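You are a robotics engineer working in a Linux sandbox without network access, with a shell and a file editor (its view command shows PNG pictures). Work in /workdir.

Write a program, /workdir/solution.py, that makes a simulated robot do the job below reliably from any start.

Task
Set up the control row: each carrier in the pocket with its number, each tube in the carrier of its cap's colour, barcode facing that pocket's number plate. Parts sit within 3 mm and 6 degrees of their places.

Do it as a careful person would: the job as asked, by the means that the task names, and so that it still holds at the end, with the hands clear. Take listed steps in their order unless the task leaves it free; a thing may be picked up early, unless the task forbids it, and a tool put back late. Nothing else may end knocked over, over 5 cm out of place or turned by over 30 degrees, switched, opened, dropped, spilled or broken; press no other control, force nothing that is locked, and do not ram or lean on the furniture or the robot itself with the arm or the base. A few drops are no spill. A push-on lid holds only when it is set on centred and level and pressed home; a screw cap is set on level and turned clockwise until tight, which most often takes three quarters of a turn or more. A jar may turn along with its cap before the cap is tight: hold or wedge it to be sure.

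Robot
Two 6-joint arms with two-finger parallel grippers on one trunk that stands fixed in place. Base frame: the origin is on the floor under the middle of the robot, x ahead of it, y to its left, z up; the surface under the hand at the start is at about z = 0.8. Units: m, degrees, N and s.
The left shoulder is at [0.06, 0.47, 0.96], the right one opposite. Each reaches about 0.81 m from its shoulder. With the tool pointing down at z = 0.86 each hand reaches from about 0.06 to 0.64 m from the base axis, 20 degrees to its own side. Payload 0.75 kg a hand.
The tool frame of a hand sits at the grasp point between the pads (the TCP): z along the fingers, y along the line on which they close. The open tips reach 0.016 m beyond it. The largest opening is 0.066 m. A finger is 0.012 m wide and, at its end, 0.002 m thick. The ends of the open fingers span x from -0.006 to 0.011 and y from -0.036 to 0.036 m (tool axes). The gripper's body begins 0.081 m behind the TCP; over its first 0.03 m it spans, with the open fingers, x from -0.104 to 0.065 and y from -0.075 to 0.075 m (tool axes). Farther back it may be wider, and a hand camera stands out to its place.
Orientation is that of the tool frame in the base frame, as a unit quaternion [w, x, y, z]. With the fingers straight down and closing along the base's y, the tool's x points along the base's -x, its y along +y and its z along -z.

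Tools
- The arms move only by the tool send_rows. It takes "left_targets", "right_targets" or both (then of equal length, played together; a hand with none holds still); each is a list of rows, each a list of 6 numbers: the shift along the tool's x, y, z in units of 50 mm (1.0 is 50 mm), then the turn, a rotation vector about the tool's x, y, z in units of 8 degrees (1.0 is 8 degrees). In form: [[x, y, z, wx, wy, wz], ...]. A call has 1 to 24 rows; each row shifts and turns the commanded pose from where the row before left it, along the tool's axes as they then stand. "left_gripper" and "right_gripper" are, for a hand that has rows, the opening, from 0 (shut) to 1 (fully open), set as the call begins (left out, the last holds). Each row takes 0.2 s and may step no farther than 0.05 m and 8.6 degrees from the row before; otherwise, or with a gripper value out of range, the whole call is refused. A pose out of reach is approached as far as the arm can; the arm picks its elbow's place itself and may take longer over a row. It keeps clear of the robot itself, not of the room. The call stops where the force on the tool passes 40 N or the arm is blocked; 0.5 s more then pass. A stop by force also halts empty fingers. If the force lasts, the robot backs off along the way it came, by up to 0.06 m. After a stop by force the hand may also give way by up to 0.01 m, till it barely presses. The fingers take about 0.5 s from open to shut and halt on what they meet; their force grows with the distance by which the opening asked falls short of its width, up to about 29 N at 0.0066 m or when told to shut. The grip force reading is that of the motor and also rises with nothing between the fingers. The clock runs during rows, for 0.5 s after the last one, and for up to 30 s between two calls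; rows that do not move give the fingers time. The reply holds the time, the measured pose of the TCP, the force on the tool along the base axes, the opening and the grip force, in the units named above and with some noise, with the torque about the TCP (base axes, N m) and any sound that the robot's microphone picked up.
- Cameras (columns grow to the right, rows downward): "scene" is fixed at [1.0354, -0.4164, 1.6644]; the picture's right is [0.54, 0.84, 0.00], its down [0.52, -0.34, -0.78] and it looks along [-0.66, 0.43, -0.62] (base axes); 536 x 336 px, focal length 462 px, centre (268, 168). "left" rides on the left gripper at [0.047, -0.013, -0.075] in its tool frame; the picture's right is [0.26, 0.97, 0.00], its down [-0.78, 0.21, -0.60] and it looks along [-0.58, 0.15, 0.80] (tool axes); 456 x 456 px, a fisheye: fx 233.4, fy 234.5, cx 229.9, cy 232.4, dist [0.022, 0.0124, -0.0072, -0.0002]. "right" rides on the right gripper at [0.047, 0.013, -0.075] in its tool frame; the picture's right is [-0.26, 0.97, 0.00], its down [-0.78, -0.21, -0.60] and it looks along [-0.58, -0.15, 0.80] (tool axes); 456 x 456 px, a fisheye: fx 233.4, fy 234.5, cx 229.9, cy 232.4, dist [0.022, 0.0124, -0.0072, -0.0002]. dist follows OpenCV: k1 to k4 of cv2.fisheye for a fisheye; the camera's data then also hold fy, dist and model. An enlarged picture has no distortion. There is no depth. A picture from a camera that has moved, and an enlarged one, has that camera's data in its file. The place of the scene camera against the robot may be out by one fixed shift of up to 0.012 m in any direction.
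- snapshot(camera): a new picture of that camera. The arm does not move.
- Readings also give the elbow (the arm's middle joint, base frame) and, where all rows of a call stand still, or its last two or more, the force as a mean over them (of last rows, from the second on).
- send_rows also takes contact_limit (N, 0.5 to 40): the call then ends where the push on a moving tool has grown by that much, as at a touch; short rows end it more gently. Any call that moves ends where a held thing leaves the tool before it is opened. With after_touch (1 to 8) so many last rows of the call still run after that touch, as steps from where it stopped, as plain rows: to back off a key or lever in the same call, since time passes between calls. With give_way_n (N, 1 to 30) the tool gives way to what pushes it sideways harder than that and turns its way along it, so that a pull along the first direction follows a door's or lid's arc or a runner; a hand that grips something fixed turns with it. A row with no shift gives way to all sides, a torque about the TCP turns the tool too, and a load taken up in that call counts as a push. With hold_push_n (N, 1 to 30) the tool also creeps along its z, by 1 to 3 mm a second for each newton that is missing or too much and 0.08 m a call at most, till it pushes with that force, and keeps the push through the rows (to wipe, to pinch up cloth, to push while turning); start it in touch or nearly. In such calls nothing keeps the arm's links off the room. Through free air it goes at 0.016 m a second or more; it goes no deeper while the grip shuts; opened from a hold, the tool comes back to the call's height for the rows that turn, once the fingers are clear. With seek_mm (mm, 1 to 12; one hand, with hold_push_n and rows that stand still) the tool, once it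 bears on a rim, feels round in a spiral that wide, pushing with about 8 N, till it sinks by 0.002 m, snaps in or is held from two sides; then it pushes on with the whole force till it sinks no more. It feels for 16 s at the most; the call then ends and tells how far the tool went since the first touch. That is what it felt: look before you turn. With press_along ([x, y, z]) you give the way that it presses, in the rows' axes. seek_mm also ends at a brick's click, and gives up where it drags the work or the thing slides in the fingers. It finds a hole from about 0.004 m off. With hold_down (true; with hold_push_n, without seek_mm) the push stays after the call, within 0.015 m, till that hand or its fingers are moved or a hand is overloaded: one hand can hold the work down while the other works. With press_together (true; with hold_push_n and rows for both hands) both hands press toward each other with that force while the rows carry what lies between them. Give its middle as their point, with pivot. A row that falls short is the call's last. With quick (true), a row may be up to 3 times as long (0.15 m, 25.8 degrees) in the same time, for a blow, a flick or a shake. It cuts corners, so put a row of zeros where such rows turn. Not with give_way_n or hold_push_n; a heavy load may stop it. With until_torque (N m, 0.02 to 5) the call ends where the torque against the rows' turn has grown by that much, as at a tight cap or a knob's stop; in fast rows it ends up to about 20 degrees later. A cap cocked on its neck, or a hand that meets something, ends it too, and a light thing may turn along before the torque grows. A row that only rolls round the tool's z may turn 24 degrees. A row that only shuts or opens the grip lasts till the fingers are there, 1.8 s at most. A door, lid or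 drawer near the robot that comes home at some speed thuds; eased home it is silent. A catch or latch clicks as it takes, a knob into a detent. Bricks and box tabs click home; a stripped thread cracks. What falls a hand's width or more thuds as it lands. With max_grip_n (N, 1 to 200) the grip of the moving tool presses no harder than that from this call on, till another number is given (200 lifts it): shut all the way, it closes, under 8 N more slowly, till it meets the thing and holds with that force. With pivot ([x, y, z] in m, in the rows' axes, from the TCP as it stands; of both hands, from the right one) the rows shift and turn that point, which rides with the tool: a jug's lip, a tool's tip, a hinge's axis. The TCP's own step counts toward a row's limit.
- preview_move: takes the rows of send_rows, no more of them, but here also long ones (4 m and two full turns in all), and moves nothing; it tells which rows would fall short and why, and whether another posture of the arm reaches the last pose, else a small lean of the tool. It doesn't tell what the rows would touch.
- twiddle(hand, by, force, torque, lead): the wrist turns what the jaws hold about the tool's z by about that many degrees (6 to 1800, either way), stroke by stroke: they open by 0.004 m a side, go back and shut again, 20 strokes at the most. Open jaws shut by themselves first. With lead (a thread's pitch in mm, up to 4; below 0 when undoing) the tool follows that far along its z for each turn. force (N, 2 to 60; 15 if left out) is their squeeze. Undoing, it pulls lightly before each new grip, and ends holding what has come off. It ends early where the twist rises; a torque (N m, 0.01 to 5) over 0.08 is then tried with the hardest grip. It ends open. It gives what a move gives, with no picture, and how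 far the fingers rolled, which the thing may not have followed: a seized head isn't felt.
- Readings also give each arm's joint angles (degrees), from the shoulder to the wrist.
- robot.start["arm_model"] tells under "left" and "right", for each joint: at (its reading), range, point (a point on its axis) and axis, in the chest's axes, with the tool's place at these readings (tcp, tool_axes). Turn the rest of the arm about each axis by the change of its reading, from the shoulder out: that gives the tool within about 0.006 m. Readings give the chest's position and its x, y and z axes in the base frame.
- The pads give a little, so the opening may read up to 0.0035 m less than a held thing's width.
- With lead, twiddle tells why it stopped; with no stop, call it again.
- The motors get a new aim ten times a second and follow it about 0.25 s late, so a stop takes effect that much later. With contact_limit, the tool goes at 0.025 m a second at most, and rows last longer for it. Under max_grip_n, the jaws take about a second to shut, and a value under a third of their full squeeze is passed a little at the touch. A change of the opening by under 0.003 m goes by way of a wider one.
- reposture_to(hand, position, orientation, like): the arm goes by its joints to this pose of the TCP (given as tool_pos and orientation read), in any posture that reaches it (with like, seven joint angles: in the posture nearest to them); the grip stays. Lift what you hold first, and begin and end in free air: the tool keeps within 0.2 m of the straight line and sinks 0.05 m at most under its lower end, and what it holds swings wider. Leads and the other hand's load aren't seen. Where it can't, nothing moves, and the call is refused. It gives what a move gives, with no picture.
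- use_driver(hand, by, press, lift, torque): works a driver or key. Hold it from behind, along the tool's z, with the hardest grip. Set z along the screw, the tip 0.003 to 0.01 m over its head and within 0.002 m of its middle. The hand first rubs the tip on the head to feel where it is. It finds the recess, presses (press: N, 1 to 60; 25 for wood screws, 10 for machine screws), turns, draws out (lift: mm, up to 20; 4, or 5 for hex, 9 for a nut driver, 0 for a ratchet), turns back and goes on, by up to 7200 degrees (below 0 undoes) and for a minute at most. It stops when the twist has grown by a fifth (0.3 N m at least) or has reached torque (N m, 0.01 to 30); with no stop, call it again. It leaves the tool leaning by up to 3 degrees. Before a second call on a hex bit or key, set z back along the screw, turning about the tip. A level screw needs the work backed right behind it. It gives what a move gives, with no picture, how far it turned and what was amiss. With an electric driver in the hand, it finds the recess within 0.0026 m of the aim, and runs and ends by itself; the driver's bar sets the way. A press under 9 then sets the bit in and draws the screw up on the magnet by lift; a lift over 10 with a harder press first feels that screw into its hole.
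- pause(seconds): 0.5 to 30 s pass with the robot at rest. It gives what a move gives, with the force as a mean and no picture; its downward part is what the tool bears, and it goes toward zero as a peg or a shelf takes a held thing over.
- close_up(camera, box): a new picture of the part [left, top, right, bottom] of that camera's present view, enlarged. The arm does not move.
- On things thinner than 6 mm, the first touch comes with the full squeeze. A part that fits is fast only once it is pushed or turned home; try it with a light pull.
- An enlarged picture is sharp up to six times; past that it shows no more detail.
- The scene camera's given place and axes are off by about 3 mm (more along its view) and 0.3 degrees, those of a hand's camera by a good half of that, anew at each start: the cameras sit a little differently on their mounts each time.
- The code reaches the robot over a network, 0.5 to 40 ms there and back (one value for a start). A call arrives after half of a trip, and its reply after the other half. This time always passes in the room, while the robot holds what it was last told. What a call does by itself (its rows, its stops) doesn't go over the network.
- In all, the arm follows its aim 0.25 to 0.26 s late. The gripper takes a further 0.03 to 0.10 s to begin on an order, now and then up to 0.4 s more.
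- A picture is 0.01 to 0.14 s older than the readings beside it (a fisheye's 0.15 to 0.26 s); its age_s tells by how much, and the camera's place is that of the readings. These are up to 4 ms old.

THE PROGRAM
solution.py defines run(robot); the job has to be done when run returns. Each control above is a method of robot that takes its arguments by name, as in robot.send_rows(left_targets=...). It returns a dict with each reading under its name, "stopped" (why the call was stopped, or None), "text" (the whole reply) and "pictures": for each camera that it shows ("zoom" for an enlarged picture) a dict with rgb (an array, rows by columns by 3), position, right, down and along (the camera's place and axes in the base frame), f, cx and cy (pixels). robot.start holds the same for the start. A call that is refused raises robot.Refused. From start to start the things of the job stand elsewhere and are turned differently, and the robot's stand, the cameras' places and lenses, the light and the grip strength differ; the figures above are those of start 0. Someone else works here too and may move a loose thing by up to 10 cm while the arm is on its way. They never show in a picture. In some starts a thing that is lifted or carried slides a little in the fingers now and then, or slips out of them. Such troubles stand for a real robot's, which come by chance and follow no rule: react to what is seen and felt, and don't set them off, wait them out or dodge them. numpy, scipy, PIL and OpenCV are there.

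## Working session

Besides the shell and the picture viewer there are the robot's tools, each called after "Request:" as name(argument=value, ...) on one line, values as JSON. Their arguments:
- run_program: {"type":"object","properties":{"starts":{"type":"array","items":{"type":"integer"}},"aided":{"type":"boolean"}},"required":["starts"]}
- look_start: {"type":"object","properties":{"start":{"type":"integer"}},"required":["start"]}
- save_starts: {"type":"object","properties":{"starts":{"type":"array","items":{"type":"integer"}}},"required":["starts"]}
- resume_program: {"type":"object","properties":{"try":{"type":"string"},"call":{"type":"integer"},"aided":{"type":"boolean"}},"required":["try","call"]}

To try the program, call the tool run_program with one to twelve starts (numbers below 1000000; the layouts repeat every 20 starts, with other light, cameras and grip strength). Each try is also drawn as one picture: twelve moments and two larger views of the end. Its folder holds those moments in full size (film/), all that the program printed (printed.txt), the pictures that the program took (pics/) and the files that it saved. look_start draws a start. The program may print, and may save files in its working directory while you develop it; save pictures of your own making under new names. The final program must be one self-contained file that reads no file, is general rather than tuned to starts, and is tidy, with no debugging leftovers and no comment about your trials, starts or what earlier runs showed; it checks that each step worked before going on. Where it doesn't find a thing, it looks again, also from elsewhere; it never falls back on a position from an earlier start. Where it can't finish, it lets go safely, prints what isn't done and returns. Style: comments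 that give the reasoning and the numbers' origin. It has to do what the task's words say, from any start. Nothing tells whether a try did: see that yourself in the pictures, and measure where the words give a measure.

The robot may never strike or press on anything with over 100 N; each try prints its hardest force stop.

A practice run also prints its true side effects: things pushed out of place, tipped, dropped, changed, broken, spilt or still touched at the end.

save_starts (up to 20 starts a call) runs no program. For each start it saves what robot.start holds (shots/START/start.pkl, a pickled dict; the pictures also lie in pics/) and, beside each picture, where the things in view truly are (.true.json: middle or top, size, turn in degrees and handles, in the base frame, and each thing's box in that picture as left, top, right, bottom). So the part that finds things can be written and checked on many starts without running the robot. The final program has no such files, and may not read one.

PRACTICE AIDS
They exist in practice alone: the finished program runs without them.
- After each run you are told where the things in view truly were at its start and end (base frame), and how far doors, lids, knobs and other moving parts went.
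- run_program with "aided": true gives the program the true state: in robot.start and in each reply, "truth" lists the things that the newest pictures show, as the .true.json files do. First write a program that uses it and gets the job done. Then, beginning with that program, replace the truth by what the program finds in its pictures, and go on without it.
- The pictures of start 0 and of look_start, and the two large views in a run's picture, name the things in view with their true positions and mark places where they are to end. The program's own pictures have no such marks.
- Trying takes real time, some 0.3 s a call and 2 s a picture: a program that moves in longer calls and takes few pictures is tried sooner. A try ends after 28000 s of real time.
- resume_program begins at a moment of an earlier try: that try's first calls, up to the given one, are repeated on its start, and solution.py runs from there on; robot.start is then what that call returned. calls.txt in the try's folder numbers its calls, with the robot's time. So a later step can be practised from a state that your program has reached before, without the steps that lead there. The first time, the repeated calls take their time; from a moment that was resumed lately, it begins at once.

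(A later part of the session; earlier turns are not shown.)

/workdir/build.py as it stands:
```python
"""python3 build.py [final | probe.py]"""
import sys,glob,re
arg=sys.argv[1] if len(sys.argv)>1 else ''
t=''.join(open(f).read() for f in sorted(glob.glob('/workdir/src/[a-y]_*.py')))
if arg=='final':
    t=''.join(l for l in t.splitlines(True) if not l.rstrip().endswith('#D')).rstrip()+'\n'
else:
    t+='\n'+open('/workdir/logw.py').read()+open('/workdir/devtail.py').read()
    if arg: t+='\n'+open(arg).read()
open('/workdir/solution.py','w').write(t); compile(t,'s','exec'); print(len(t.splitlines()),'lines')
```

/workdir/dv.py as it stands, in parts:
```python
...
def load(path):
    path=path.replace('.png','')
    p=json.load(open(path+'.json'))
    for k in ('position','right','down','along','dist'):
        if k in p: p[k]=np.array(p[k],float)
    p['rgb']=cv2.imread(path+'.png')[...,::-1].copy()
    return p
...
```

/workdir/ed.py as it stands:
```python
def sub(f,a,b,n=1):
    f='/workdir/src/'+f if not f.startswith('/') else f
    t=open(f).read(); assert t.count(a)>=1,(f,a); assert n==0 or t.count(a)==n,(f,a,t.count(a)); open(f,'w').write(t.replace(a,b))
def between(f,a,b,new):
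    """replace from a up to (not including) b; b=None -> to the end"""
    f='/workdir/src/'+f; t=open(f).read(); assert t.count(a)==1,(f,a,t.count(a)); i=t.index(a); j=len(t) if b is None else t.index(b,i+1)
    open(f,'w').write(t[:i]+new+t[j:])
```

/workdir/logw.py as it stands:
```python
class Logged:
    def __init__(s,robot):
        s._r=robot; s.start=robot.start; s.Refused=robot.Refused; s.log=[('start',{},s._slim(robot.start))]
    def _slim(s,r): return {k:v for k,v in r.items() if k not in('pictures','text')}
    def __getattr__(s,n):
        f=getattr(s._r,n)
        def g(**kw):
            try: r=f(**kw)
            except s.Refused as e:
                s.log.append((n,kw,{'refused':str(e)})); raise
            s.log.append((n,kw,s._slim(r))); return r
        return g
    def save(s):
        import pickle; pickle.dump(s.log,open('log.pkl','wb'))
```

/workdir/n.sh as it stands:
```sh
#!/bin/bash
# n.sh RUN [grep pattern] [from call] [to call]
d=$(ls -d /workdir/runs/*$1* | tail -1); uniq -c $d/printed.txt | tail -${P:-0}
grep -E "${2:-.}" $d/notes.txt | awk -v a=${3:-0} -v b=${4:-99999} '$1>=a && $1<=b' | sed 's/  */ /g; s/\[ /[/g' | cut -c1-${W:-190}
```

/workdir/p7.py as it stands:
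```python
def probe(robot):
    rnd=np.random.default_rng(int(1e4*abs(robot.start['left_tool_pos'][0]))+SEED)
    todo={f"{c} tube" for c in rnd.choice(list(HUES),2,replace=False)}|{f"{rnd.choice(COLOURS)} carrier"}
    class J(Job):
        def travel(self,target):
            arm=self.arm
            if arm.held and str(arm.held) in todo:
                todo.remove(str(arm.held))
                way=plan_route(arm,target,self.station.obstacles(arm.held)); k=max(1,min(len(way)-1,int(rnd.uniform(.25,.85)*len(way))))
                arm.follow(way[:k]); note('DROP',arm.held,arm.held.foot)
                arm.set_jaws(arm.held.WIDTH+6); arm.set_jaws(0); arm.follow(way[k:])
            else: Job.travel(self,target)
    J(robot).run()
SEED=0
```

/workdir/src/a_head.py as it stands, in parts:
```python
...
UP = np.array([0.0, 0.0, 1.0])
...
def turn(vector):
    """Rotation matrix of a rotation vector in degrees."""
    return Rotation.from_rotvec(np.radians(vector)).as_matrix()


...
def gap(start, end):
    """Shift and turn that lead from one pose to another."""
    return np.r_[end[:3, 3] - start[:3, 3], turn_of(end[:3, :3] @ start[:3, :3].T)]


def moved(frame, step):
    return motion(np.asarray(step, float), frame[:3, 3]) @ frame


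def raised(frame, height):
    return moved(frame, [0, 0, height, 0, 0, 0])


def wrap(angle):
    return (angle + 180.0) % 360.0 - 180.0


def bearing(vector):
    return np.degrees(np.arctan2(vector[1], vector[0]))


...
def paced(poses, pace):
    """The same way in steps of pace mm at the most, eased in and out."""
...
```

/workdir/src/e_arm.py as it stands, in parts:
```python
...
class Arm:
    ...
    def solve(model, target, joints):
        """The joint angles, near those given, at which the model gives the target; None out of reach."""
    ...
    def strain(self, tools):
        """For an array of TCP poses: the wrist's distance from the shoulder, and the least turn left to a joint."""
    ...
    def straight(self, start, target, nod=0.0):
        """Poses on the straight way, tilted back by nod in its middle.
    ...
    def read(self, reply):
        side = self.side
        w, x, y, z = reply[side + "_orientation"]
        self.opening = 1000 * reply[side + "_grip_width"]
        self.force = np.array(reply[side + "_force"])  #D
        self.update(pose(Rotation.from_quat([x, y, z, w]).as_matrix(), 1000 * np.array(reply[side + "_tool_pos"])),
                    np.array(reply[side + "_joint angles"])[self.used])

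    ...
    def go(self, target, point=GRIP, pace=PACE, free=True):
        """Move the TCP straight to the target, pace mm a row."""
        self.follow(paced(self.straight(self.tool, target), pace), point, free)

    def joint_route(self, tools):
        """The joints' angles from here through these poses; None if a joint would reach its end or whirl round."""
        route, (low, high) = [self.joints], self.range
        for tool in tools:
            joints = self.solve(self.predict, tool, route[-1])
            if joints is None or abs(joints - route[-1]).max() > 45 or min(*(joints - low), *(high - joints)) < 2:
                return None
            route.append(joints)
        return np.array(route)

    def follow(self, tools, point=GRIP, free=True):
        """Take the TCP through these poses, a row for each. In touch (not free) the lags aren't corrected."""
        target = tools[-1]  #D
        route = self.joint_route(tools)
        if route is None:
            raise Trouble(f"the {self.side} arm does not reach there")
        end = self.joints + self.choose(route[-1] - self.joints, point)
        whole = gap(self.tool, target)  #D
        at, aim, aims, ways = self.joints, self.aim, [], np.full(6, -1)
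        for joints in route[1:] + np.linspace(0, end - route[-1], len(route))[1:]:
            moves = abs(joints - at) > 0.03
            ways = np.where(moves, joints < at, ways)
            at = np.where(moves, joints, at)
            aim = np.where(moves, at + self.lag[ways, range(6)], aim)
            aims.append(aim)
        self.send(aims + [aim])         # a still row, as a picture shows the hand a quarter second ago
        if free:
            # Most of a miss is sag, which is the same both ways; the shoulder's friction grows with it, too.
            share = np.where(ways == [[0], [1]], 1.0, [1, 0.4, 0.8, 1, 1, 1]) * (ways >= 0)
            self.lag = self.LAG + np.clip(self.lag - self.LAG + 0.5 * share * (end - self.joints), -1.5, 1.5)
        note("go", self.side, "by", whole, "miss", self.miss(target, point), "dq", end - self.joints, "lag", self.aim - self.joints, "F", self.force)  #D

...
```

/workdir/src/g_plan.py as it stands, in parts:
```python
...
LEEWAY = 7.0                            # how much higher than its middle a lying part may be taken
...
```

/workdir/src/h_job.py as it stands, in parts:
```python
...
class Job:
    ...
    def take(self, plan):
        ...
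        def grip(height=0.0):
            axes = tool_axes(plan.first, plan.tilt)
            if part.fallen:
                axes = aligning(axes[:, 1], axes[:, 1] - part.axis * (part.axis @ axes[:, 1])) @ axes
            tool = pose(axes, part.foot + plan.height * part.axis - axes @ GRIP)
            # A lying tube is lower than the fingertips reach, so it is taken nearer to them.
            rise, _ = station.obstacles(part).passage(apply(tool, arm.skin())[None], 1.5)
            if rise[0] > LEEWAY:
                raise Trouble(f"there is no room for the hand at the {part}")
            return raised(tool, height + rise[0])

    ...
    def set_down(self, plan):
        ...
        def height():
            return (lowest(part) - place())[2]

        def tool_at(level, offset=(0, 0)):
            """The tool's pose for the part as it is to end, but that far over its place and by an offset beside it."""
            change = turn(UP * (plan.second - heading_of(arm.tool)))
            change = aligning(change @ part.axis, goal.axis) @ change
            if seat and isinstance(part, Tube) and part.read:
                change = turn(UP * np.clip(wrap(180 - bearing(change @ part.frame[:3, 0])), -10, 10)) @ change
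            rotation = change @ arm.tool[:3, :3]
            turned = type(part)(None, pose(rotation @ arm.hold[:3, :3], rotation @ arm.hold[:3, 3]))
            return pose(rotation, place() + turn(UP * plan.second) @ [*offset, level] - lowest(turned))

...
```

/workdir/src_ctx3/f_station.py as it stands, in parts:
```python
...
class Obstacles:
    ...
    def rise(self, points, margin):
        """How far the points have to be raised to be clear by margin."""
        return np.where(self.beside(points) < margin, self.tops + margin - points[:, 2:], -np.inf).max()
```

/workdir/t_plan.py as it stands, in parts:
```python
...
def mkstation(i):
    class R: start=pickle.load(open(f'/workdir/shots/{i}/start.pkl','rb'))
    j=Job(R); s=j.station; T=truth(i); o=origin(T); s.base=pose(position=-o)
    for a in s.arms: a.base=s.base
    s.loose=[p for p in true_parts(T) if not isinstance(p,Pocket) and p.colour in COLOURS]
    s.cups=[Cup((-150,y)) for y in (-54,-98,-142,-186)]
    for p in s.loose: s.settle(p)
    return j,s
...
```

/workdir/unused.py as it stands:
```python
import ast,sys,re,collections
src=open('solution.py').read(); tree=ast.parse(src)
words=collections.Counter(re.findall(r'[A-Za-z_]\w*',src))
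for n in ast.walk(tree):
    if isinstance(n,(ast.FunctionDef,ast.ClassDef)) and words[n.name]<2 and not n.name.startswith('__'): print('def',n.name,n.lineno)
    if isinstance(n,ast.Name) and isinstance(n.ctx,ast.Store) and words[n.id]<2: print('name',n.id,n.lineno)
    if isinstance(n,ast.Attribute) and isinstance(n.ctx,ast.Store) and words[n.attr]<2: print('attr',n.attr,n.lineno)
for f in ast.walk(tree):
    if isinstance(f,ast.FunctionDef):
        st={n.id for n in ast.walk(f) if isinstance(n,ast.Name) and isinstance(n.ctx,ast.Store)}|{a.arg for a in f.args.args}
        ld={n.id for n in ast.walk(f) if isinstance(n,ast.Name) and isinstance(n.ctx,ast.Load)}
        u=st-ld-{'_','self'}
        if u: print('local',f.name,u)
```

View /workdir/runs/031_start1038/film.png

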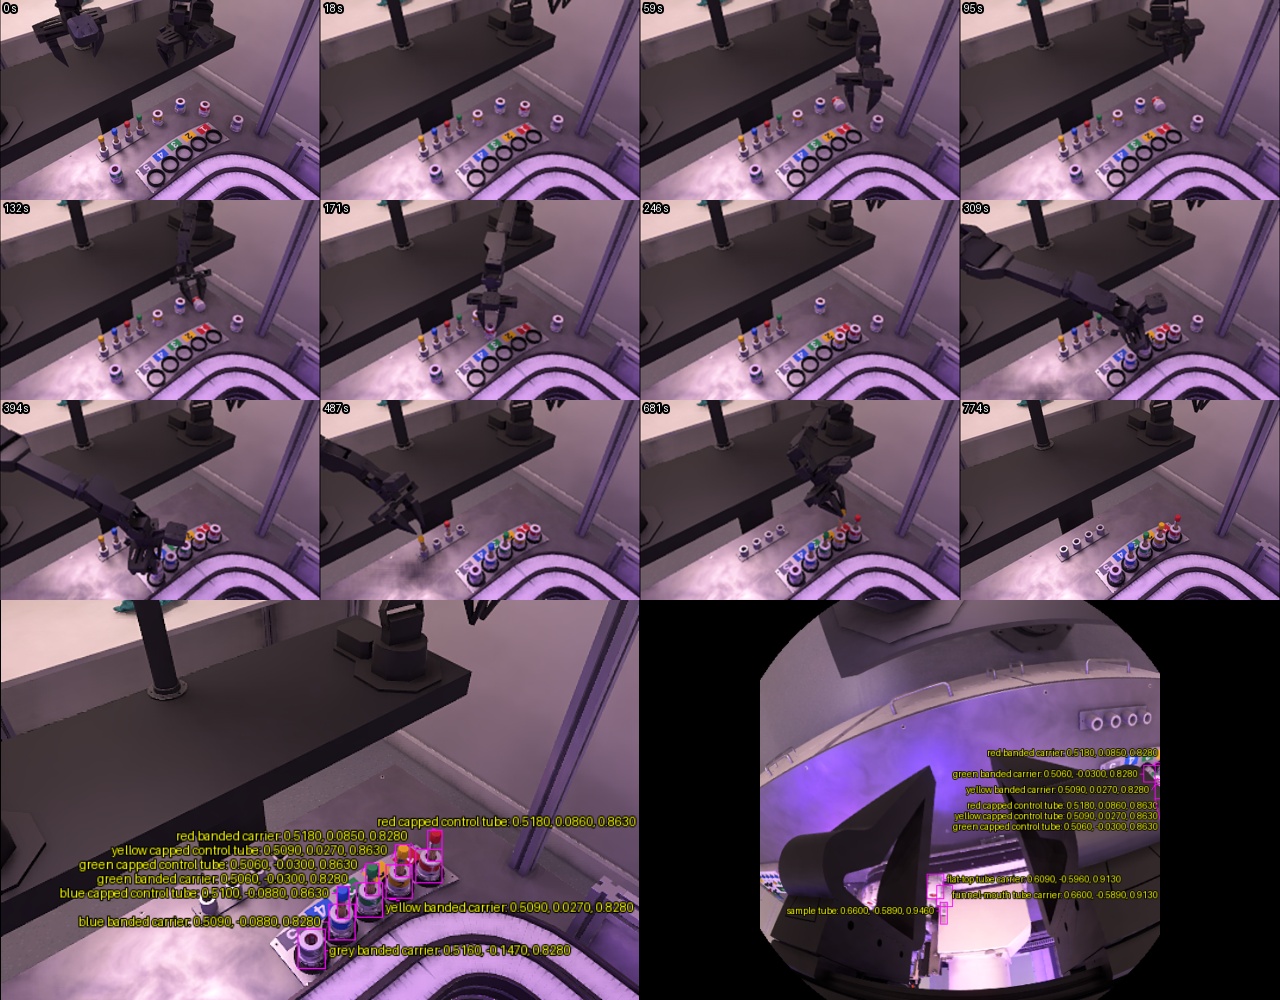

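```bash
cd /workdir && W=230 ./n.sh 031_start1038 . 440 | head -90; python3 - <<'E'
import pickle,numpy as np
L=pickle.load(open('runs/031_start1038/log.pkl','rb'))
print(L[0][2]['arm_model']['left']['range'])
for i in range(455,len(L)):
    n,kw,r=L[i]
    if 'left_joint angles' in r: print(i,n,r['left_joint angles'],r['left_tool_pos'],r['left_grip_width'])
E
```

```text
441 go right by [-230.5 -472.1 134.2 -7.7 46.1 -19.2] miss [4.2 -1.8 -3.5 0.0 1.4 0.0] dq [-0.87 1.72 -0.60 0.18 0.40 -0.74] lag [-1.15 -0.43 -1.40 0.23 0.62 -1.09] F [1.0 0.6 -4.8]
442 route left [-235.2 444.8 262.7] [2.6 60.6 141.6] nod 0 top 262.66
443 go left by [237.8 -384.2 -121.1 -29.6 -33.3 -81.4] miss [0.0 -0.6 5.6 -0.4 -0.3 0.2] dq [0.03 -0.53 0.07 0.11 -0.12 0.22] lag [-0.09 -0.55 -1.21 0.11 0.38 0.18] F [-13.0 7.9 -0.7]
444 look left SOUND [0.37 0.00 -0.57 -0.03 -0.16 0.13] yelP49:0.90 greP42:0.93 bluP33:1.00 greP34:0.97 bluC35:0.86 bluT21:0.81 greT27:1.00 greC37:0.86 yelC64:0.92 yelT33:1.00 redT30:1.00
444 truth yellow tube at [3.4 57.3 63.0] est-true [1.27 -0.21 -0.62] tilt 0 est 2.13 yaw 124.00 label 34.00 est 12.67
445 inspect yellow tube 61.97 True 74 0.57 [-2.4 0.8 0.0 -0.7 1.2 54.0] facing 36.38
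445 truth yellow tube at [3.4 57.3 63.0] est-true [0.31 0.43 -0.59] tilt 0 est 0.83 yaw 124.00 label 34.00 est 66.71
445 PLAN yellow tube left yellow carrier [3.1 57.3 22.4] [0.00 0.00 1.00] cost 12.72 h 73.00 tilt 48 -100 15
446 route left [3.2 61.0 135.7] [4.4 61.5 141.5] nod 0 top 141.51
447 go left by [1.3 0.4 5.8 -6.4 0.2 -14.8] miss [-1.0 -2.1 2.4 -0.3 -0.1 -0.2] dq [0.16 0.00 -0.37 0.22 0.24 0.08] lag [0.05 -0.28 -1.62 0.27 0.68 0.15] F [-16.4 9.0 -0.5]
448 look left SOUND [0.14 0.26 -0.17 -0.09 -0.14 0.13] yelP21:0.95 greP38:0.97 bluP31:1.00 greP31:0.81 bluC23:0.87 bluT29:0.97 greT35:1.00 greC30:0.80 greC28:0.82 yelC48:0.98 yelT34:1.00
448 truth yellow tube at [3.4 57.3 63.0] est-true [0.09 0.02 -0.58] tilt 0 est 0.83 yaw 124.00 label 34.00 est 66.71
449 inspect yellow tube -33.34 True 74 0.76 [0.3 -1.6 0.0 -1.5 -0.0 -31.7] facing 52.27
449 truth yellow tube at [3.4 57.3 63.0] est-true [0.34 -0.45 -0.54] tilt 0 est 0.78 yaw 124.00 label 34.00 est 35.04
450 go left by [-2.1 -1.7 -13.3 -0.1 0.0 -0.4] miss [-0.62 0.08 -1.11 0.85 0.22 -0.29] dq [-0.03 -0.13 0.51 0.28 -0.20 -0.31] lag [0.03 -0.69 0.15 0.45 0.05 -0.20] F [2.5 -2.6 2.6]
451 look left SOUND [-0.11 -0.14 0.09 -0.10 -0.10 -0.02] yelP22:1.00 greP37:1.00 bluP29:1.00 greP29:0.72 bluT25:1.00 greT35:1.00 greC29:0.76 greC28:0.86 yelC33:0.91 yelT34:1.00 redT23:0.91
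451 truth yellow tube at [3.4 57.3 63.0] est-true [-0.00 -0.41 -0.53] tilt 0 est 0.78 yaw 124.00 label 34.00 est 35.04
452 go left by [-1.7 0.4 -20.0 1.0 0.2 -0.3] miss [-0.15 0.63 0.61 0.21 -0.76 0.59] dq [-0.04 -0.31 0.44 -0.06 -0.26 -0.19] lag [0.04 -0.60 -0.78 0.37 0.20 -0.24] F [-12.9 8.7 1.5]
453 look left SOUND [0.02 -0.06 -0.50 -0.02 -0.02 0.05] yelP36:1.00 greP30:1.00 greP24:0.75 bluT22:1.00 yelC21:0.90 yelT36:0.83 redT34:0.79
453 truth yellow tube at [3.4 57.3 63.0] est-true [-0.05 -0.21 -0.54] tilt 0 est 0.79 yaw 124.00 label 34.00 est 35.04
454 go left by [-1.1 1.6 -2.9 0.3 -0.9 0.5] miss [-0.22 0.06 -0.82 0.02 -0.47 0.96] dq [0.02 0.16 -0.18 -0.14 0.11 0.41] lag [0.07 -0.75 -0.11 -0.24 0.12 0.26] F [-2.4 1.5 1.6]
455 SHUT yellow tube 15.70 [0.4 -0.9 2.5 -0.5 -0.6 1.1]
456 go left by [0.0 0.0 41.0 0.0 0.0 0.0] miss [-0.8 -0.4 5.9 -0.6 -0.2 0.1] dq [-0.02 -0.68 0.37 0.44 -0.05 -0.15] lag [0.0 -2.4 -0.7 0.3 0.3 0.1] F [6.7 -5.4 -3.9]
457 look left SOUND [0.03 0.13 -1.31 0.06 -0.04 0.03] yelP21:1.00 greP38:0.97 bluP30:1.00 greP31:0.77 greC33:0.85 yelC45:0.96 redT21:1.00
458 inspect yellow tube -0.10 True 105 0.69 [0.17 0.14 0.26 -0.18 -0.09 0.54] facing 51.36
458 HOLD yellow tube 15.70 [-1.5 -0.1 -2.8] [-0.0 0.9 57.3] 0.94
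458 truth yellow tube at [4.4 58.3 98.0] est-true [0.19 0.70 -1.43] tilt 1 est 0.85 yaw 124.00 label 34.00 est 35.66
458 route left [5.4 62.5 133.8] [-0.1 57.3 142.6] nod 0 top 142.63
460 go left by [-5.5 -5.2 8.8 0.4 1.0 126.0] miss [1.9 2.2 0.7 0.4 -0.6 0.2] dq [-0.10 -0.37 0.61 -0.62 -0.17 0.04] lag [-0.13 -0.94 -0.28 -0.17 0.14 0.02] F [-7.7 12.3 -1.1]
461 look left SOUND [-0.59 -1.10 -1.08 0.03 0.09 -0.03] redP61:0.95 yelP32:0.88 greT34:1.00 greC22:0.82 redC70:0.93 yelC75:0.81 redT34:1.00
462 inspect yellow tube -1.64 True 104 0.81 [-0.03 0.51 0.18 0.26 -0.22 -0.64] facing 52.01
462 HOLD yellow tube 15.70 [-1.3 -0.2 -2.6] [0.8 0.6 57.3] 0.80
462 truth yellow tube at [2.4 55.3 104.0] est-true [-1.80 -0.58 -0.51] tilt 3 est 1.03 yaw -110.00 label 160.00 est 160.79
463 go left by [1.7 3.4 -6.2 0.6 -0.8 0.2] miss [2.3 0.5 2.3 -0.4 -0.6 -0.2] dq [-0.06 0.09 -0.41 -0.42 0.11 -0.07] lag [-0.13 -1.18 -0.04 -0.68 0.01 0.13] F [3.8 -6.6 1.6]
464 look left SOUND [0.9 -0.2 3.0 -0.1 -0.1 0.1] redP60:0.93 yelP26:1.00 greT34:0.97 redC70:0.93 yelC71:0.80 redT34:1.00
465 inspect yellow tube -0.95 True 104 0.77 [-0.09 0.36 0.21 0.11 -0.26 -0.45] facing 52.48
465 HOLD yellow tube 15.70 [-1.3 -0.2 -2.5] [0.5 -0.2 57.3] 0.78
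465 truth yellow tube at [3.4 58.3 95.0] est-true [-0.5 -0.8 3.0] tilt 2 est 0.52 yaw -110.00 label 160.00 est 160.88
466 go left by [-0.5 0.9 -3.7 -0.2 -0.5 -0.3] miss [0.2 0.2 -3.6 -0.2 -0.1 -0.5] dq [-0.10 0.79 -1.03 0.35 0.60 -0.26] lag [-0.16 -0.93 -0.86 -0.29 0.31 -0.09] F [-1.1 2.1 0.9]
467 go left by [0.0 0.5 -3.6 -0.2 -0.1 -0.5] miss [0.4 -0.1 -2.1 -0.4 -0.4 -0.5] dq [0.0 -1.0 2.6 -0.2 -1.2 0.9] lag [-0.1 -1.9 2.2 -0.5 -1.2 0.8] F [-6.3 10.3 1.8]
468 go left by [-0.1 0.5 -2.1 -0.4 -0.4 -0.5] miss [0.2 -0.4 10.1 -1.0 -0.6 0.0] dq [-0.0 0.3 -2.6 0.1 1.8 -0.6] lag [-0.12 -1.61 -1.69 -0.32 0.59 -0.57] F [4.6 -8.1 -3.6]
469 go left by [-0.6 0.9 8.1 -1.0 -0.6 0.0] miss [-2.0 2.6 -5.3 0.1 0.0 0.2] dq [0.05 -0.05 1.19 -0.16 0.25 0.81] lag [-0.07 -1.66 0.00 -0.48 -0.08 0.34] F [6.3 -10.7 -0.4]
470 go left by [-2.0 2.4 -3.3 0.1 0.0 0.2] miss [0.2 -1.1 3.6 -0.6 -0.4 -0.3] dq [-0.00 0.48 -1.61 0.08 0.76 -0.56] lag [-0.07 -1.17 -1.51 -0.39 0.56 -0.42] F [-4.2 7.7 -2.4]
471 go left by [-0.45 -0.26 1.57 -0.61 -0.44 -0.30] miss [0.26 -1.08 0.73 -0.57 -0.44 -0.40] dq [-0.01 -0.19 0.25 0.14 -0.30 -0.10] lag [-0.08 -1.36 -0.98 0.07 0.26 -0.44] F [-4.6 9.5 -2.6]
472 go left by [-0.34 -0.29 0.72 -0.57 -0.44 -0.40] miss [0.3 1.2 -7.4 0.6 -0.2 -0.9] dq [0.02 0.12 1.47 -0.37 -0.68 0.51] lag [-0.06 -1.24 0.49 -0.30 -0.42 0.32] F [-7.9 13.4 -1.2]
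473 go left by [-0.0 0.4 -4.5 0.6 -0.2 -0.9] miss [-0.18 1.70 0.35 0.20 -0.33 -0.18] dq [-0.00 0.12 -0.23 -0.16 0.46 -0.35] lag [-0.06 -1.12 -0.83 -0.56 0.32 -0.48] F [-4.3 8.2 -1.4]
473 down 32.52 [-0.18 1.70]
474 go left by [-0.6 1.4 -4.5 0.2 -0.3 -0.2] miss [1.0 -1.0 13.1 -0.8 -0.9 -0.2] dq [0.02 -0.30 -1.77 -0.05 1.09 -0.90] lag [-0.0 -1.1 -2.4 -0.5 0.9 -0.8] F [10.5 -17.2 0.0]
474 down 14.95 [1.00 -0.98]
475 go left by [-0.2 0.2 -4.5 -0.8 -0.9 -0.2] miss [0.3 -0.3 7.7 -0.7 -0.9 -0.2] dq [0.03 -0.20 -1.01 0.07 0.87 -0.54] lag [-0.01 -0.96 -1.61 -0.38 0.73 -0.47] F [6.8 -12.9 -0.9]
475 down 2.79 [0.34 -0.28]
476 go left by [-0.8 0.7 -3.8 -0.7 -0.9 -0.2] miss [-2.4 0.2 -2.9 -0.9 0.1 0.0] dq [-0.12 0.18 -0.25 0.97 0.50 0.12] lag [-0.13 -0.78 -0.86 0.59 0.36 0.18] F [4.9 -9.4 4.3]
476 down 1.90 [-2.4 0.2]
477 look left SOUND [-0.40 -0.20 -1.01 -0.02 -0.08 -0.03] redP59:0.93 yelP53:0.87 greT21:1.00 greC52:0.81 redC71:0.92 yelC69:0.88
478 inspect yellow tube -0.68 True 76 0.82 [-0.30 0.56 0.20 0.29 -0.12 0.10] facing 52.17
478 HOLD yellow tube 15.80 [-1.4 -0.2 -2.7] [1.2 -1.1 57.3] 0.81
478 truth yellow tube at [5.4 58.3 63.0] est-true [-0.73 -0.78 0.34] tilt 3 est 1.67 yaw -110.00 label 160.00 est 160.73
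478 DOWN 1.00
479 TROUBLE the left arm does not reach there
479 TROUBLE the left arm does not reach there
479 PLAN yellow tube left yellow carrier [3.7 57.7 22.4] [0.00 0.00 1.00] cost 1.24 h 73.00 tilt 36 -50 -30
480 route left [0.6 55.4 98.6] [3.7 58.9 142.5] nod 0 top 142.53
480 route left [0.6 55.4 98.6] [3.7 58.9 142.5] nod 20 top 142.53
480 route left [0.6 55.4 98.6] [3.7 58.9 142.5] nod -20 top 142.53
480 route left [0.6 55.4 98.6] [3.7 58.9 142.5] nod 40 top 142.53
480 route left [0.6 55.4 98.6] [3.7 58.9 142.5] nod 60 top 142.53
480 TROUBLE the left arm finds no way there
480 TROUBLE the left arm does not reach there
480 PLAN yellow tube left yellow carrier [3.7 57.7 22.4] [0.00 0.00 1.00] cost 3.20 h 73.00 tilt 42 -30 -10
481 route left [0.9 55.8 97.6] [2.4 58.6 142.5] nod 0 top 142.53
481 route left [0.9 55.8 97.6] [2.4 58.6 142.5] nod 20 top 142.53
481 route left [0.9 55.8 97.6] [2.4 58.6 142.5] nod -20 top 142.53
481 route left [0.9 55.8 97.6] [2.4 58.6 142.5] nod 40 top 142.53
481 route left [0.9 55.8 97.6] [2.4 58.6 142.5] nod 60 top 142.53
481 TROUBLE the left arm finds no way there
481 TROUBLE the left arm does not reach there
481 PLAN yellow tube left yellow carrier [3.7 57.7 22.4] [0.00 0.00 1.00] cost 7.00 h 73.00 tilt 42 -80 -60
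482 route left [1.1 55.8 96.9] [4.8 60.3 142.5] nod 0 top 142.53
482 route left [1.1 55.8 96.9] [4.8 60.3 142.5] nod 20 top 142.53
482 route left [1.1 55.8 96.9] [4.8 60.3 142.5] nod -20 top 142.53
482 route left [1.1 55.8 96.9] [4.8 60.3 142.5] nod 40 top 142.53
482 route left [1.1 55.8 96.9] [4.8 60.3 142.5] nod 60 top 142.53
482 TROUBLE the left arm finds no way there
482 TROUBLE the left arm does not reach there
482 PLAN yellow tube left yellow carrier [3.7 57.7 22.4] [0.00 0.00 1.00] cost 7.24 h 73.00 tilt 42 -30 -10
483 route left [1.2 56.1 96.5] [2.4 58.6 142.5] nod 0 top 142.53
483 route left [1.2 56.1 96.5] [2.4 58.6 142.5] nod 20 top 142.53
483 route left [1.2 56.1 96.5] [2.4 58.6 142.5] nod -20 top 142.53
483 route left [1.2 56.1 96.5] [2.4 58.6 142.5] nod 40 top 142.53
483 route left [1.2 56.1 96.5] [2.4 58.6 142.5] nod 60 top 142.53
[[-175.0, 175.0], [-104.0, 70.0], [0.0, 0.0], [2.0, 178.0], [-175.0, 175.0], [-105.0, 126.0], [-175.0, 175.0]]
455 send_rows [31.5, 51.1, 0.0, 51.6, 48.7, 67.0, -89.4] [0.5104, 0.0321, 0.9002] 0.0157
456 send_rows [31.6, 49.7, 0.0, 47.3, 46.5, 71.0, -84.4] [0.5113, 0.0322, 0.9352] 0.0157
459 send_rows [58.3, 51.0, 0.0, 43.0, -45.5, 78.4, 81.7] [0.4943, 0.0326, 0.9418] 0.0157
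460 send_rows [58.1, 63.4, 0.0, 18.8, -45.1, 89.1, 75.8] [0.5048, 0.0234, 0.9423] 0.0157
463 send_rows [58.1, 63.5, 0.0, 20.6, -46.0, 88.6, 76.8] [0.5057, 0.0256, 0.9338] 0.0157
466 send_rows [58.1, 63.5, 0.0, 20.6, -46.2, 88.5, 77.2] [0.5061, 0.026, 0.9339] 0.0157
467 send_rows [58.1, 64.1, 0.0, 19.7, -46.2, 88.9, 76.7] [0.5063, 0.0259, 0.9326] 0.0157
468 send_rows [58.1, 64.1, 0.0, 22.1, -46.3, 87.4, 77.6] [0.5068, 0.0254, 0.9206] 0.0157
469 send_rows [58.0, 64.1, 0.0, 19.5, -46.1, 88.1, 76.4] [0.5082, 0.0237, 0.9343] 0.0157
470 send_rows [58.0, 63.7, 0.0, 21.5, -46.2, 88.0, 77.4] [0.5067, 0.0264, 0.9275] 0.0157
471 send_rows [58.0, 63.7, 0.0, 21.3, -46.2, 88.1, 77.4] [0.5066, 0.0264, 0.9284] 0.0157
472 send_rows [58.0, 63.9, 0.0, 19.2, -45.8, 89.0, 77.1] [0.5063, 0.0256, 0.9366] 0.0157
473 send_rows [58.0, 64.0, 0.0, 20.0, -45.8, 88.2, 77.0] [0.5069, 0.0246, 0.9318] 0.0157
474 send_rows [58.0, 63.6, 0.0, 24.2, -46.0, 86.3, 78.8] [0.5065, 0.0259, 0.9143] 0.0157
475 send_rows [58.0, 64.2, 0.0, 25.1, -46.1, 85.3, 80.2] [0.5071, 0.0254, 0.9022] 0.0157
476 send_rows [58.1, 64.0, 0.0, 26.2, -47.0, 84.3, 80.9] [0.5085, 0.0247, 0.9013] 0.0158
479 send_rows [58.0, 64.0, 0.0, 26.2, -46.2, 84.3, 81.4] [0.5075, 0.0244, 0.8993] 0.0299
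480 send_rows [58.0, 64.0, 0.0, 26.2, -46.2, 84.3, 81.4] [0.5075, 0.0244, 0.8991] 0.0299
481 send_rows [58.0, 64.1, 0.0, 26.3, -46.1, 84.2, 81.4] [0.5078, 0.0248, 0.8981] 0.0299
482 send_rows [57.9, 64.1, 0.0, 26.3, -46.1, 84.2, 81.4] [0.508, 0.0248, 0.8974] 0.0299
483 send_rows [57.9, 64.1, 0.0, 26.3, -46.1, 84.2, 81.4] [0.5081, 0.025, 0.897] 0.0299
484 reposture_to [10.4, -24.8, 0.0, 114.9, -0.2, 90.6, 10.5] [0.2823, 0.43, 1.057] 0.0299
```

```bash
cd /workdir && W=200 ./n.sh 031_start1036 'PLAN|TROUBLE|DROP|truth blue tube' | sed -n 1,200p | awk 'NR>0' | grep -n -A60 'DROP blue tube' | cut -c1-190 | head -75; grep -n "raised(arm.tool\|raised(self" src/*.py
```

```text
27:346 DROP blue tube [-129.1 -104.4 45.8]
28-349 TROUBLE the blue tube slipped out of the fingers
29-367 truth blue tube at [-82.6 -162.7 7.0] est-true [-1.4 -1.9 3.3] tilt 88 est 86.94 yaw -65.00 label -155.00 est 126.89
30-367 PLAN blue tube right blue carrier [4.2 -57.4 22.3] [0.00 0.00 1.00] cost 12.64 h 73.00 tilt -24 -160 70
31-368 TROUBLE there is no room for the hand at the blue tube
32-369 PLAN blue tube right blue carrier [4.2 -57.4 22.3] [0.00 0.00 1.00] cost 12.94 h 73.00 tilt -24 -160 70
33-370 TROUBLE there is no room for the hand at the blue tube
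34-371 PLAN blue tube right blue carrier [4.2 -57.4 22.3] [0.00 0.00 1.00] cost 13.97 h 73.00 tilt -24 -160 70
35-372 TROUBLE there is no room for the hand at the blue tube
36-373 PLAN blue tube right blue carrier [4.2 -57.4 22.3] [0.00 0.00 1.00] cost 14.09 h 73.00 tilt -24 -160 70
37-374 TROUBLE there is no room for the hand at the blue tube
38-375 PLAN blue tube right blue carrier [4.2 -57.4 22.3] [0.00 0.00 1.00] cost 14.15 h 73.00 tilt -24 -160 70
39-376 TROUBLE there is no room for the hand at the blue tube
40-377 PLAN blue tube right blue carrier [4.2 -57.4 22.3] [0.00 0.00 1.00] cost 14.12 h 73.00 tilt -24 -160 70
41-378 TROUBLE there is no room for the hand at the blue tube
42-379 PLAN blue tube right blue carrier [4.2 -57.4 22.3] [0.00 0.00 1.00] cost 14.04 h 73.00 tilt -24 -160 70
43-380 TROUBLE there is no room for the hand at the blue tube
44-381 PLAN blue tube right blue carrier [4.2 -57.4 22.3] [0.00 0.00 1.00] cost 14.04 h 73.00 tilt -24 -160 70
45-382 TROUBLE there is no room for the hand at the blue tube
46-383 PLAN blue tube right blue carrier [4.2 -57.4 22.3] [0.00 0.00 1.00] cost 14.28 h 73.00 tilt -24 -160 70
47-384 TROUBLE there is no room for the hand at the blue tube
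48-385 PLAN blue tube right blue carrier [4.2 -57.4 22.3] [0.00 0.00 1.00] cost 14.55 h 73.00 tilt -24 -160 70
49-386 TROUBLE there is no room for the hand at the blue tube
50-387 PLAN blue tube right blue carrier [4.2 -57.4 22.3] [0.00 0.00 1.00] cost 14.72 h 73.00 tilt -24 -160 70
51-388 TROUBLE there is no room for the hand at the blue tube
52-389 PLAN blue tube right None [-21.8 -176.5 8.0] [-0.87 0.50 0.00] cost 22.86 h 73.00 tilt -12 25 -30
53-393 truth blue tube at [-82.6 -162.7 7.0] est-true [1.65 0.25 -0.04] tilt 88 est 89.39 yaw -65.00 label -155.00 est -69.45
54-396 truth blue tube at [-82.6 -162.7 7.0] est-true [1.15 0.13 -0.39] tilt 88 est 89.07 yaw -65.00 label -155.00 est -71.54
55-399 truth blue tube at [-82.6 -162.7 7.0] est-true [1.72 0.40 -0.51] tilt 88 est 89.42 yaw -65.00 label -155.00 est -67.86
56-407 truth blue tube at [-82.6 -162.7 22.0] est-true [-0.69 -0.13 0.59] tilt 88 est 87.85 yaw -65.00 label -155.00 est -81.68
57-410 truth blue tube at [-57.6 -154.7 22.0] est-true [0.84 0.33 0.34] tilt 90 est 89.96 yaw -120.00 label 150.00 est -120.20
58-413 truth blue tube at [-56.6 -156.7 15.0] est-true [0.59 0.62 0.46] tilt 91 est 90.62 yaw -119.00 label 151.00 est -114.41
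59-418 truth blue tube at [-55.6 -155.7 9.0] est-true [0.23 -0.22 0.48] tilt 91 est 90.85 yaw -119.00 label 151.00 est -111.99
60-422 truth blue tube at [-55.6 -156.7 8.0] est-true [1.0 -0.9 -2.1] tilt 88 est 89.05 yaw -121.00 label 149.00 est -132.26
61-422 PLAN blue tube right blue carrier [4.2 -57.4 22.3] [0.00 0.00 1.00] cost 10.28 h 73.00 tilt -30 150 65
62-427 truth blue tube at [-55.6 -156.7 8.0] est-true [-0.75 -0.26 -0.64] tilt 88 est 88.41 yaw -121.00 label 149.00 est 76.06
63-431 truth blue tube at [-55.6 -156.7 8.0] est-true [-0.30 -0.43 -1.00] tilt 88 est 88.98 yaw -121.00 label 149.00 est 69.68
64-434 truth blue tube at [-55.6 -156.7 8.0] est-true [-0.35 -0.67 -1.74] tilt 88 est 89.46 yaw -121.00 label 149.00 est 64.51
65-439 truth blue tube at [-56.6 -155.7 23.0] est-true [0.83 -0.37 -1.65] tilt 89 est 90.35 yaw -119.00 label 151.00 est 58.26
66-443 truth blue tube at [2.4 -61.7 101.0] est-true [-0.84 -1.97 0.59] tilt 0 est 1.49 yaw 122.00 label 32.00 est 58.39
67-446 truth blue tube at [3.4 -55.7 95.0] est-true [0.11 -0.71 -0.29] tilt 1 est 0.98 yaw 122.00 label 32.00 est 58.14
68-457 truth blue tube at [5.4 -54.7 64.0] est-true [0.14 -0.47 -0.19] tilt 3 est 0.77 yaw 122.00 label 32.00 est 57.74
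69-461 truth blue tube at [3.4 -57.7 63.0] est-true [0.96 0.89 -0.63] tilt 0 est 1.67 yaw 120.00 label 30.00 est 57.94
70-461 PLAN yellow tube right yellow carrier [4.2 57.6 22.5] [0.00 0.00 1.00] cost 14.72 h 73.00 tilt 60 25 25
71-465 PLAN yellow tube left yellow carrier [4.0 57.7 22.5] [0.00 0.00 1.00] cost 9.52 h 73.00 tilt 54 -45 -10
72-482 DROP yellow tube [-134.5 -155.9 40.4]
73-485 TROUBLE the yellow tube slipped out of the fingers
74-519 PLAN yellow tube right None [-85.0 -293.0 8.2] [0.00 1.00 0.00] cost 20.27 h 73.00 tilt 6 0 90
75-549 PLAN yellow tube right yellow carrier [4.3 57.5 22.4] [0.00 0.00 1.00] cost 12.06 h 73.00 tilt -24 90 25
76-591 PLAN blue tube right blue carrier [4.1 -57.9 22.4] [0.00 0.00 1.00] cost 29.28 h 73.00 tilt 48 10 55
77-594 truth blue tube at [3.4 -57.7 63.0] est-true [1.81 0.63 -0.57] tilt 0 est 1.66 yaw 120.00 label 30.00 est 57.94
78-595 truth blue tube at [3.4 -57.7 63.0] est-true [2.5 1.1 -0.6] tilt 0 est 1.65 yaw 120.00 label 30.00 est 2.69
79-597 truth blue tube at [3.4 -57.7 63.0] est-true [1.77 0.72 -0.55] tilt 0 est 1.65 yaw 120.00 label 30.00 est 2.69
80-599 truth blue tube at [3.4 -57.7 63.0] est-true [1.92 0.71 -0.54] tilt 0 est 1.65 yaw 120.00 label 30.00 est 2.69
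81-606 truth blue tube at [2.4 -58.7 103.0] est-true [-1.31 0.38 0.05] tilt 2 est 1.59 yaw 120.00 label 30.00 est 2.92
82-609 truth blue tube at [5.4 -58.7 103.0] est-true [-1.16 -1.55 0.36] tilt 1 est 0.61 yaw 165.00 label 75.00 est 47.38
83-612 truth blue tube at [4.4 -56.7 97.0] est-true [0.82 -0.69 1.96] tilt 1 est 1.30 yaw 165.00 label 75.00 est 47.52
84-622 truth blue tube at [3.4 -58.7 63.0] est-true [0.21 -0.36 0.43] tilt 1 est 0.70 yaw 164.00 label 74.00 est 47.24
85-626 truth blue tube at [2.4 -58.7 63.0] est-true [0.92 -0.25 -0.72] tilt 0 est 1.24 yaw 164.00 label 74.00 est 48.09
86-626 PLAN blue tube right blue carrier [2.9 -59.2 22.3] [0.00 0.00 1.00] cost 30.40 h 73.00 tilt 48 10 55
87-629 truth blue tube at [2.4 -58.7 63.0] est-true [1.85 -0.35 -0.70] tilt 0 est 1.24 yaw 164.00 label 74.00 est 48.09
src/e_arm.py:201:            self.reposture(raised(self.reading, 20), self.joints)
src/h_job.py:44:            arm.go(raised(arm.tool, min(rise[0], 90)), pace=10)
src/h_job.py:196:            arm.go(raised(arm.tool, depth + 5 - height()), pace=10)
src/h_job.py:204:        arm.go(raised(arm.tool, part.top + 32 - arm.tool[2, 3]), pace=10)
src/h_job.py:211:        arm.go(raised(arm.tool, 3 - fall), pace=10)
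src/h_job.py:226:            arm.go(raised(arm.tool, max(130 - arm.tool[2, 3], 0)))
```

```bash
cd /workdir && sed -n 1,140p src/h_job.py | grep -n '#D' ; cat ed.py; cat t_plan.py | head -40
```

```text
67:        check(self.station, part)  #D
92:            check(self.station, part)  #D
103:        note("SHUT", part, arm.opening, arm.miss(grip()))  #D
122:        note("HOLD", part, arm.opening, apply(np.linalg.inv(arm.tool), part.grip_point) - GRIP, np.degrees(part.axis), part.support)  #D
123:        check(self.station, part)  #D
def sub(f,a,b,n=1):
    f='/workdir/src/'+f if not f.startswith('/') else f
    t=open(f).read(); assert t.count(a)>=1,(f,a); assert n==0 or t.count(a)==n,(f,a,t.count(a)); open(f,'w').write(t.replace(a,b))
def between(f,a,b,new):
    """replace from a up to (not including) b; b=None -> to the end"""
    f='/workdir/src/'+f; t=open(f).read(); assert t.count(a)==1,(f,a,t.count(a)); i=t.index(a); j=len(t) if b is None else t.index(b,i+1)
    open(f,'w').write(t[:i]+new+t[j:])
exec(open('/workdir/dv2.py').read())
def mkstation(i):
    class R: start=pickle.load(open(f'/workdir/shots/{i}/start.pkl','rb'))
    j=Job(R); s=j.station; T=truth(i); o=origin(T); s.base=pose(position=-o)
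    for a in s.arms: a.base=s.base
    s.loose=[p for p in true_parts(T) if not isinstance(p,Pocket) and p.colour in COLOURS]
    s.cups=[Cup((-150,y)) for y in (-54,-98,-142,-186)]
    for p in s.loose: s.settle(p)
    return j,s
if __name__=='__main__':
  for i in map(int,sys.argv[1:]):
    j,s=mkstation(i); t0=time.time(); out=[]
    for p in s.loose:
        if isinstance(p,Tube): p.frame=p.frame@pose(turn(UP*({'red':-40,'yellow':-125,'green':-80,'blue':-155}[p.colour]-90))); p.read=True
    for k in range(14):
        p=j.next_transfer()
        if p is None: break
        for a in s.arms: a.parked=a is not p.arm
        out.append(f"{str(p.part)[:3]}{type(p.part).__name__[0]}{p.arm.side[0]}{'' if p.goal.seat else '*'}({p.cost:.0f},{p.tilt})")
        sw=p.second-p.first
        if isinstance(p.part,Tube): sw+=np.clip(wrap(p.part.swivel-sw),-10,10)
        p.part.frame=pose(turn(UP*sw)@p.part.frame[:3,:3],p.goal.foot); s.settle(p.part)
    print(i,f'{time.time()-t0:.0f}s',' '.join(out),'LEFT',[str(p) for p in s.loose if not j.is_done(p)])
```

```bash
cd /workdir && cp -r src src_ctx7 && grep -n -A12 "def joint_route" src/e_arm.py && python3 - <<'E'
from ed import *
between('e_arm.py','    def joint_route(self, tools):','    def follow(', '''    def rise(self, height, pace=10):
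        """Go straight up. Where that is out of reach, the hand swivels or nods a little on the way."""
        tool = self.tool
        for angle, axis in [(0, UP), *itertools.product((10, -10, 20, -20), (UP, tool[:3, 1]))]:
            tools = paced(self.straight(tool, moved(tool, [0, 0, height, *(angle * axis)])), pace)
            if self.joint_route(tools) is not None:
                break
        self.follow(tools)

    def joint_route(self, tools):
        """The joints' angles from here through these poses; None if a joint would near its end or whirl round."""
        route = [self.joints]
        low, high = np.minimum(self.range[0] + 2, self.joints - 0.3), np.maximum(self.range[1] - 2, self.joints + 0.3)
        for tool in tools:
            joints = self.solve(self.predict, tool, route[-1])
            if joints is None or abs(joints - route[-1]).max() > 45 or ((joints < low) | (joints > high)).any():
                return None
            route.append(joints)
        return np.array(route)

''')
sub('h_job.py','arm.go(raised(arm.tool, min(rise[0], 90)), pace=10)','arm.rise(min(rise[0], 90))')
sub('h_job.py','arm.go(raised(arm.tool, depth + 5 - height()), pace=10)','arm.rise(depth + 5 - height())')
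sub('h_job.py','arm.go(raised(arm.tool, part.top + 32 - arm.tool[2, 3]), pace=10)','arm.rise(part.top + 32 - arm.tool[2, 3])')
sub('h_job.py','arm.go(raised(arm.tool, max(130 - arm.tool[2, 3], 0)))','arm.rise(max(130 - arm.tool[2, 3], 0), arm.PACE)')
sub('h_job.py','''                change = turn(UP * np.clip(wrap(180 - bearing(change @ part.frame[:3, 0])), -10, 10)) @ change
''','''                # A small rest of the turn is made up now. A large one needs another grip, as the reach is limited.
                rest = wrap(180 - bearing(change @ part.frame[:3, 0]))
                change = turn(UP * np.interp(rest, (-20, -10, 10, 20), (0, -10, 10, 0))) @ change
''')
sub('h_job.py','''            if rise[0] > LEEWAY:
''','''            if rise[0] > LEEWAY:
                arm.failures.append(tool)
''')
E
python3 build.py; cat > t_rise.py <<'E'
exec(open('/workdir/t_plan.py').read().split("if __name__")[0])
import pickle
L=pickle.load(open('runs/031_start1038/log.pkl','rb'))
j,s=mkstation(18); a=s.arms[0]
for off in (0,-1,-2,-3,-4):
    a.read(L[479][2]); a.aim=a.joints.copy(); a.errors[2]=off
    t=a.tool; print(off,a.joints,a.strain(t),a.strain(raised(t,36)),a.joint_route(paced(a.straight(t,raised(t,45)),10)) is None)
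    def send(aims,**k):
        a.joints=aims[-1]; print('   ->',aims[-1],gap(t,a.tool))
    a.send=send; a.rise(45)
E
OMP_NUM_THREADS=1 python3 t_rise.py
```

```text
220:    def joint_route(self, tools):
221-        """The joints' angles from here through these poses; None if a joint would reach its end or whirl round."""
222-        route, (low, high) = [self.joints], self.range
223-        for tool in tools:
224-            joints = self.solve(self.predict, tool, route[-1])
225-            if joints is None or abs(joints - route[-1]).max() > 45 or min(*(joints - low), *(high - joints)) < 2:
226-                return None
227-            route.append(joints)
228-        return np.array(route)
229-
230-    def follow(self, tools, point=GRIP, free=True):
231-        """Take the TCP through these poses, a row for each. In touch (not free) the lags aren't corrected."""
232-        target = tools[-1]  #D
2126 lines
0 [ 58.    63.83  26.52 -46.16  84.18  81.53] (np.float64(600.4287017879528), np.float64(12.465272013744055)) (np.float64(606.1114798430094), np.float64(8.066820277480957)) True
   -> [ 57.27  49.76  42.12 -45.36  74.15  76.31] [  1.41   0.07  62.46  -1.52  -0.94 -10.03]
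-1 [ 58.    63.83  26.52 -46.16  84.18  81.53] (np.float64(601.1078616049516), np.float64(12.470344319299912)) (np.float64(607.094795822855), np.float64(8.552500346727328)) True
   -> [ 57.31  50.47  42.35 -45.29  74.17  76.38] [  0.7    0.05  53.76  -0.76  -0.47 -10.02]
-2 [ 58.    63.83  26.52 -46.16  84.18  81.53] (np.float64(601.7412491871804), np.float64(12.47687335309498)) (np.float64(608.03191698964), np.float64(9.038225644627488)) True
   -> [ 57.31  50.77  42.57 -45.16  74.13  76.42] [  0.34   0.05  49.4   -0.38  -0.24 -10.01]
-3 [ 58.    63.83  26.52 -46.16  84.18  81.53] (np.float64(602.3288162856655), np.float64(12.485194225986334)) (np.float64(608.9227718034155), np.float64(9.523993794830332)) True
   -> [ 57.29  50.86  42.78 -45.01  74.07  76.46] [  0.16   0.04  47.21  -0.19  -0.12 -10.  ]
-4 [ 58.    63.83  26.52 -46.16  84.18  81.53] (np.float64(602.8705181419093), np.float64(12.495752873143253)) (np.float64(609.7672922572058), np.float64(10.009802448226921)) True
   -> [ 57.26  50.85  43.   -44.84  73.99  76.49] [  0.08   0.03  46.11  -0.09  -0.06 -10.  ]
```

```bash
cd /workdir && python3 build.py final && awk 'length>120' solution.py; python3 unused.py; python3 build.py p7.py
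```

```text
2053 lines
local local_edges {'eye'}
2141 lines
```

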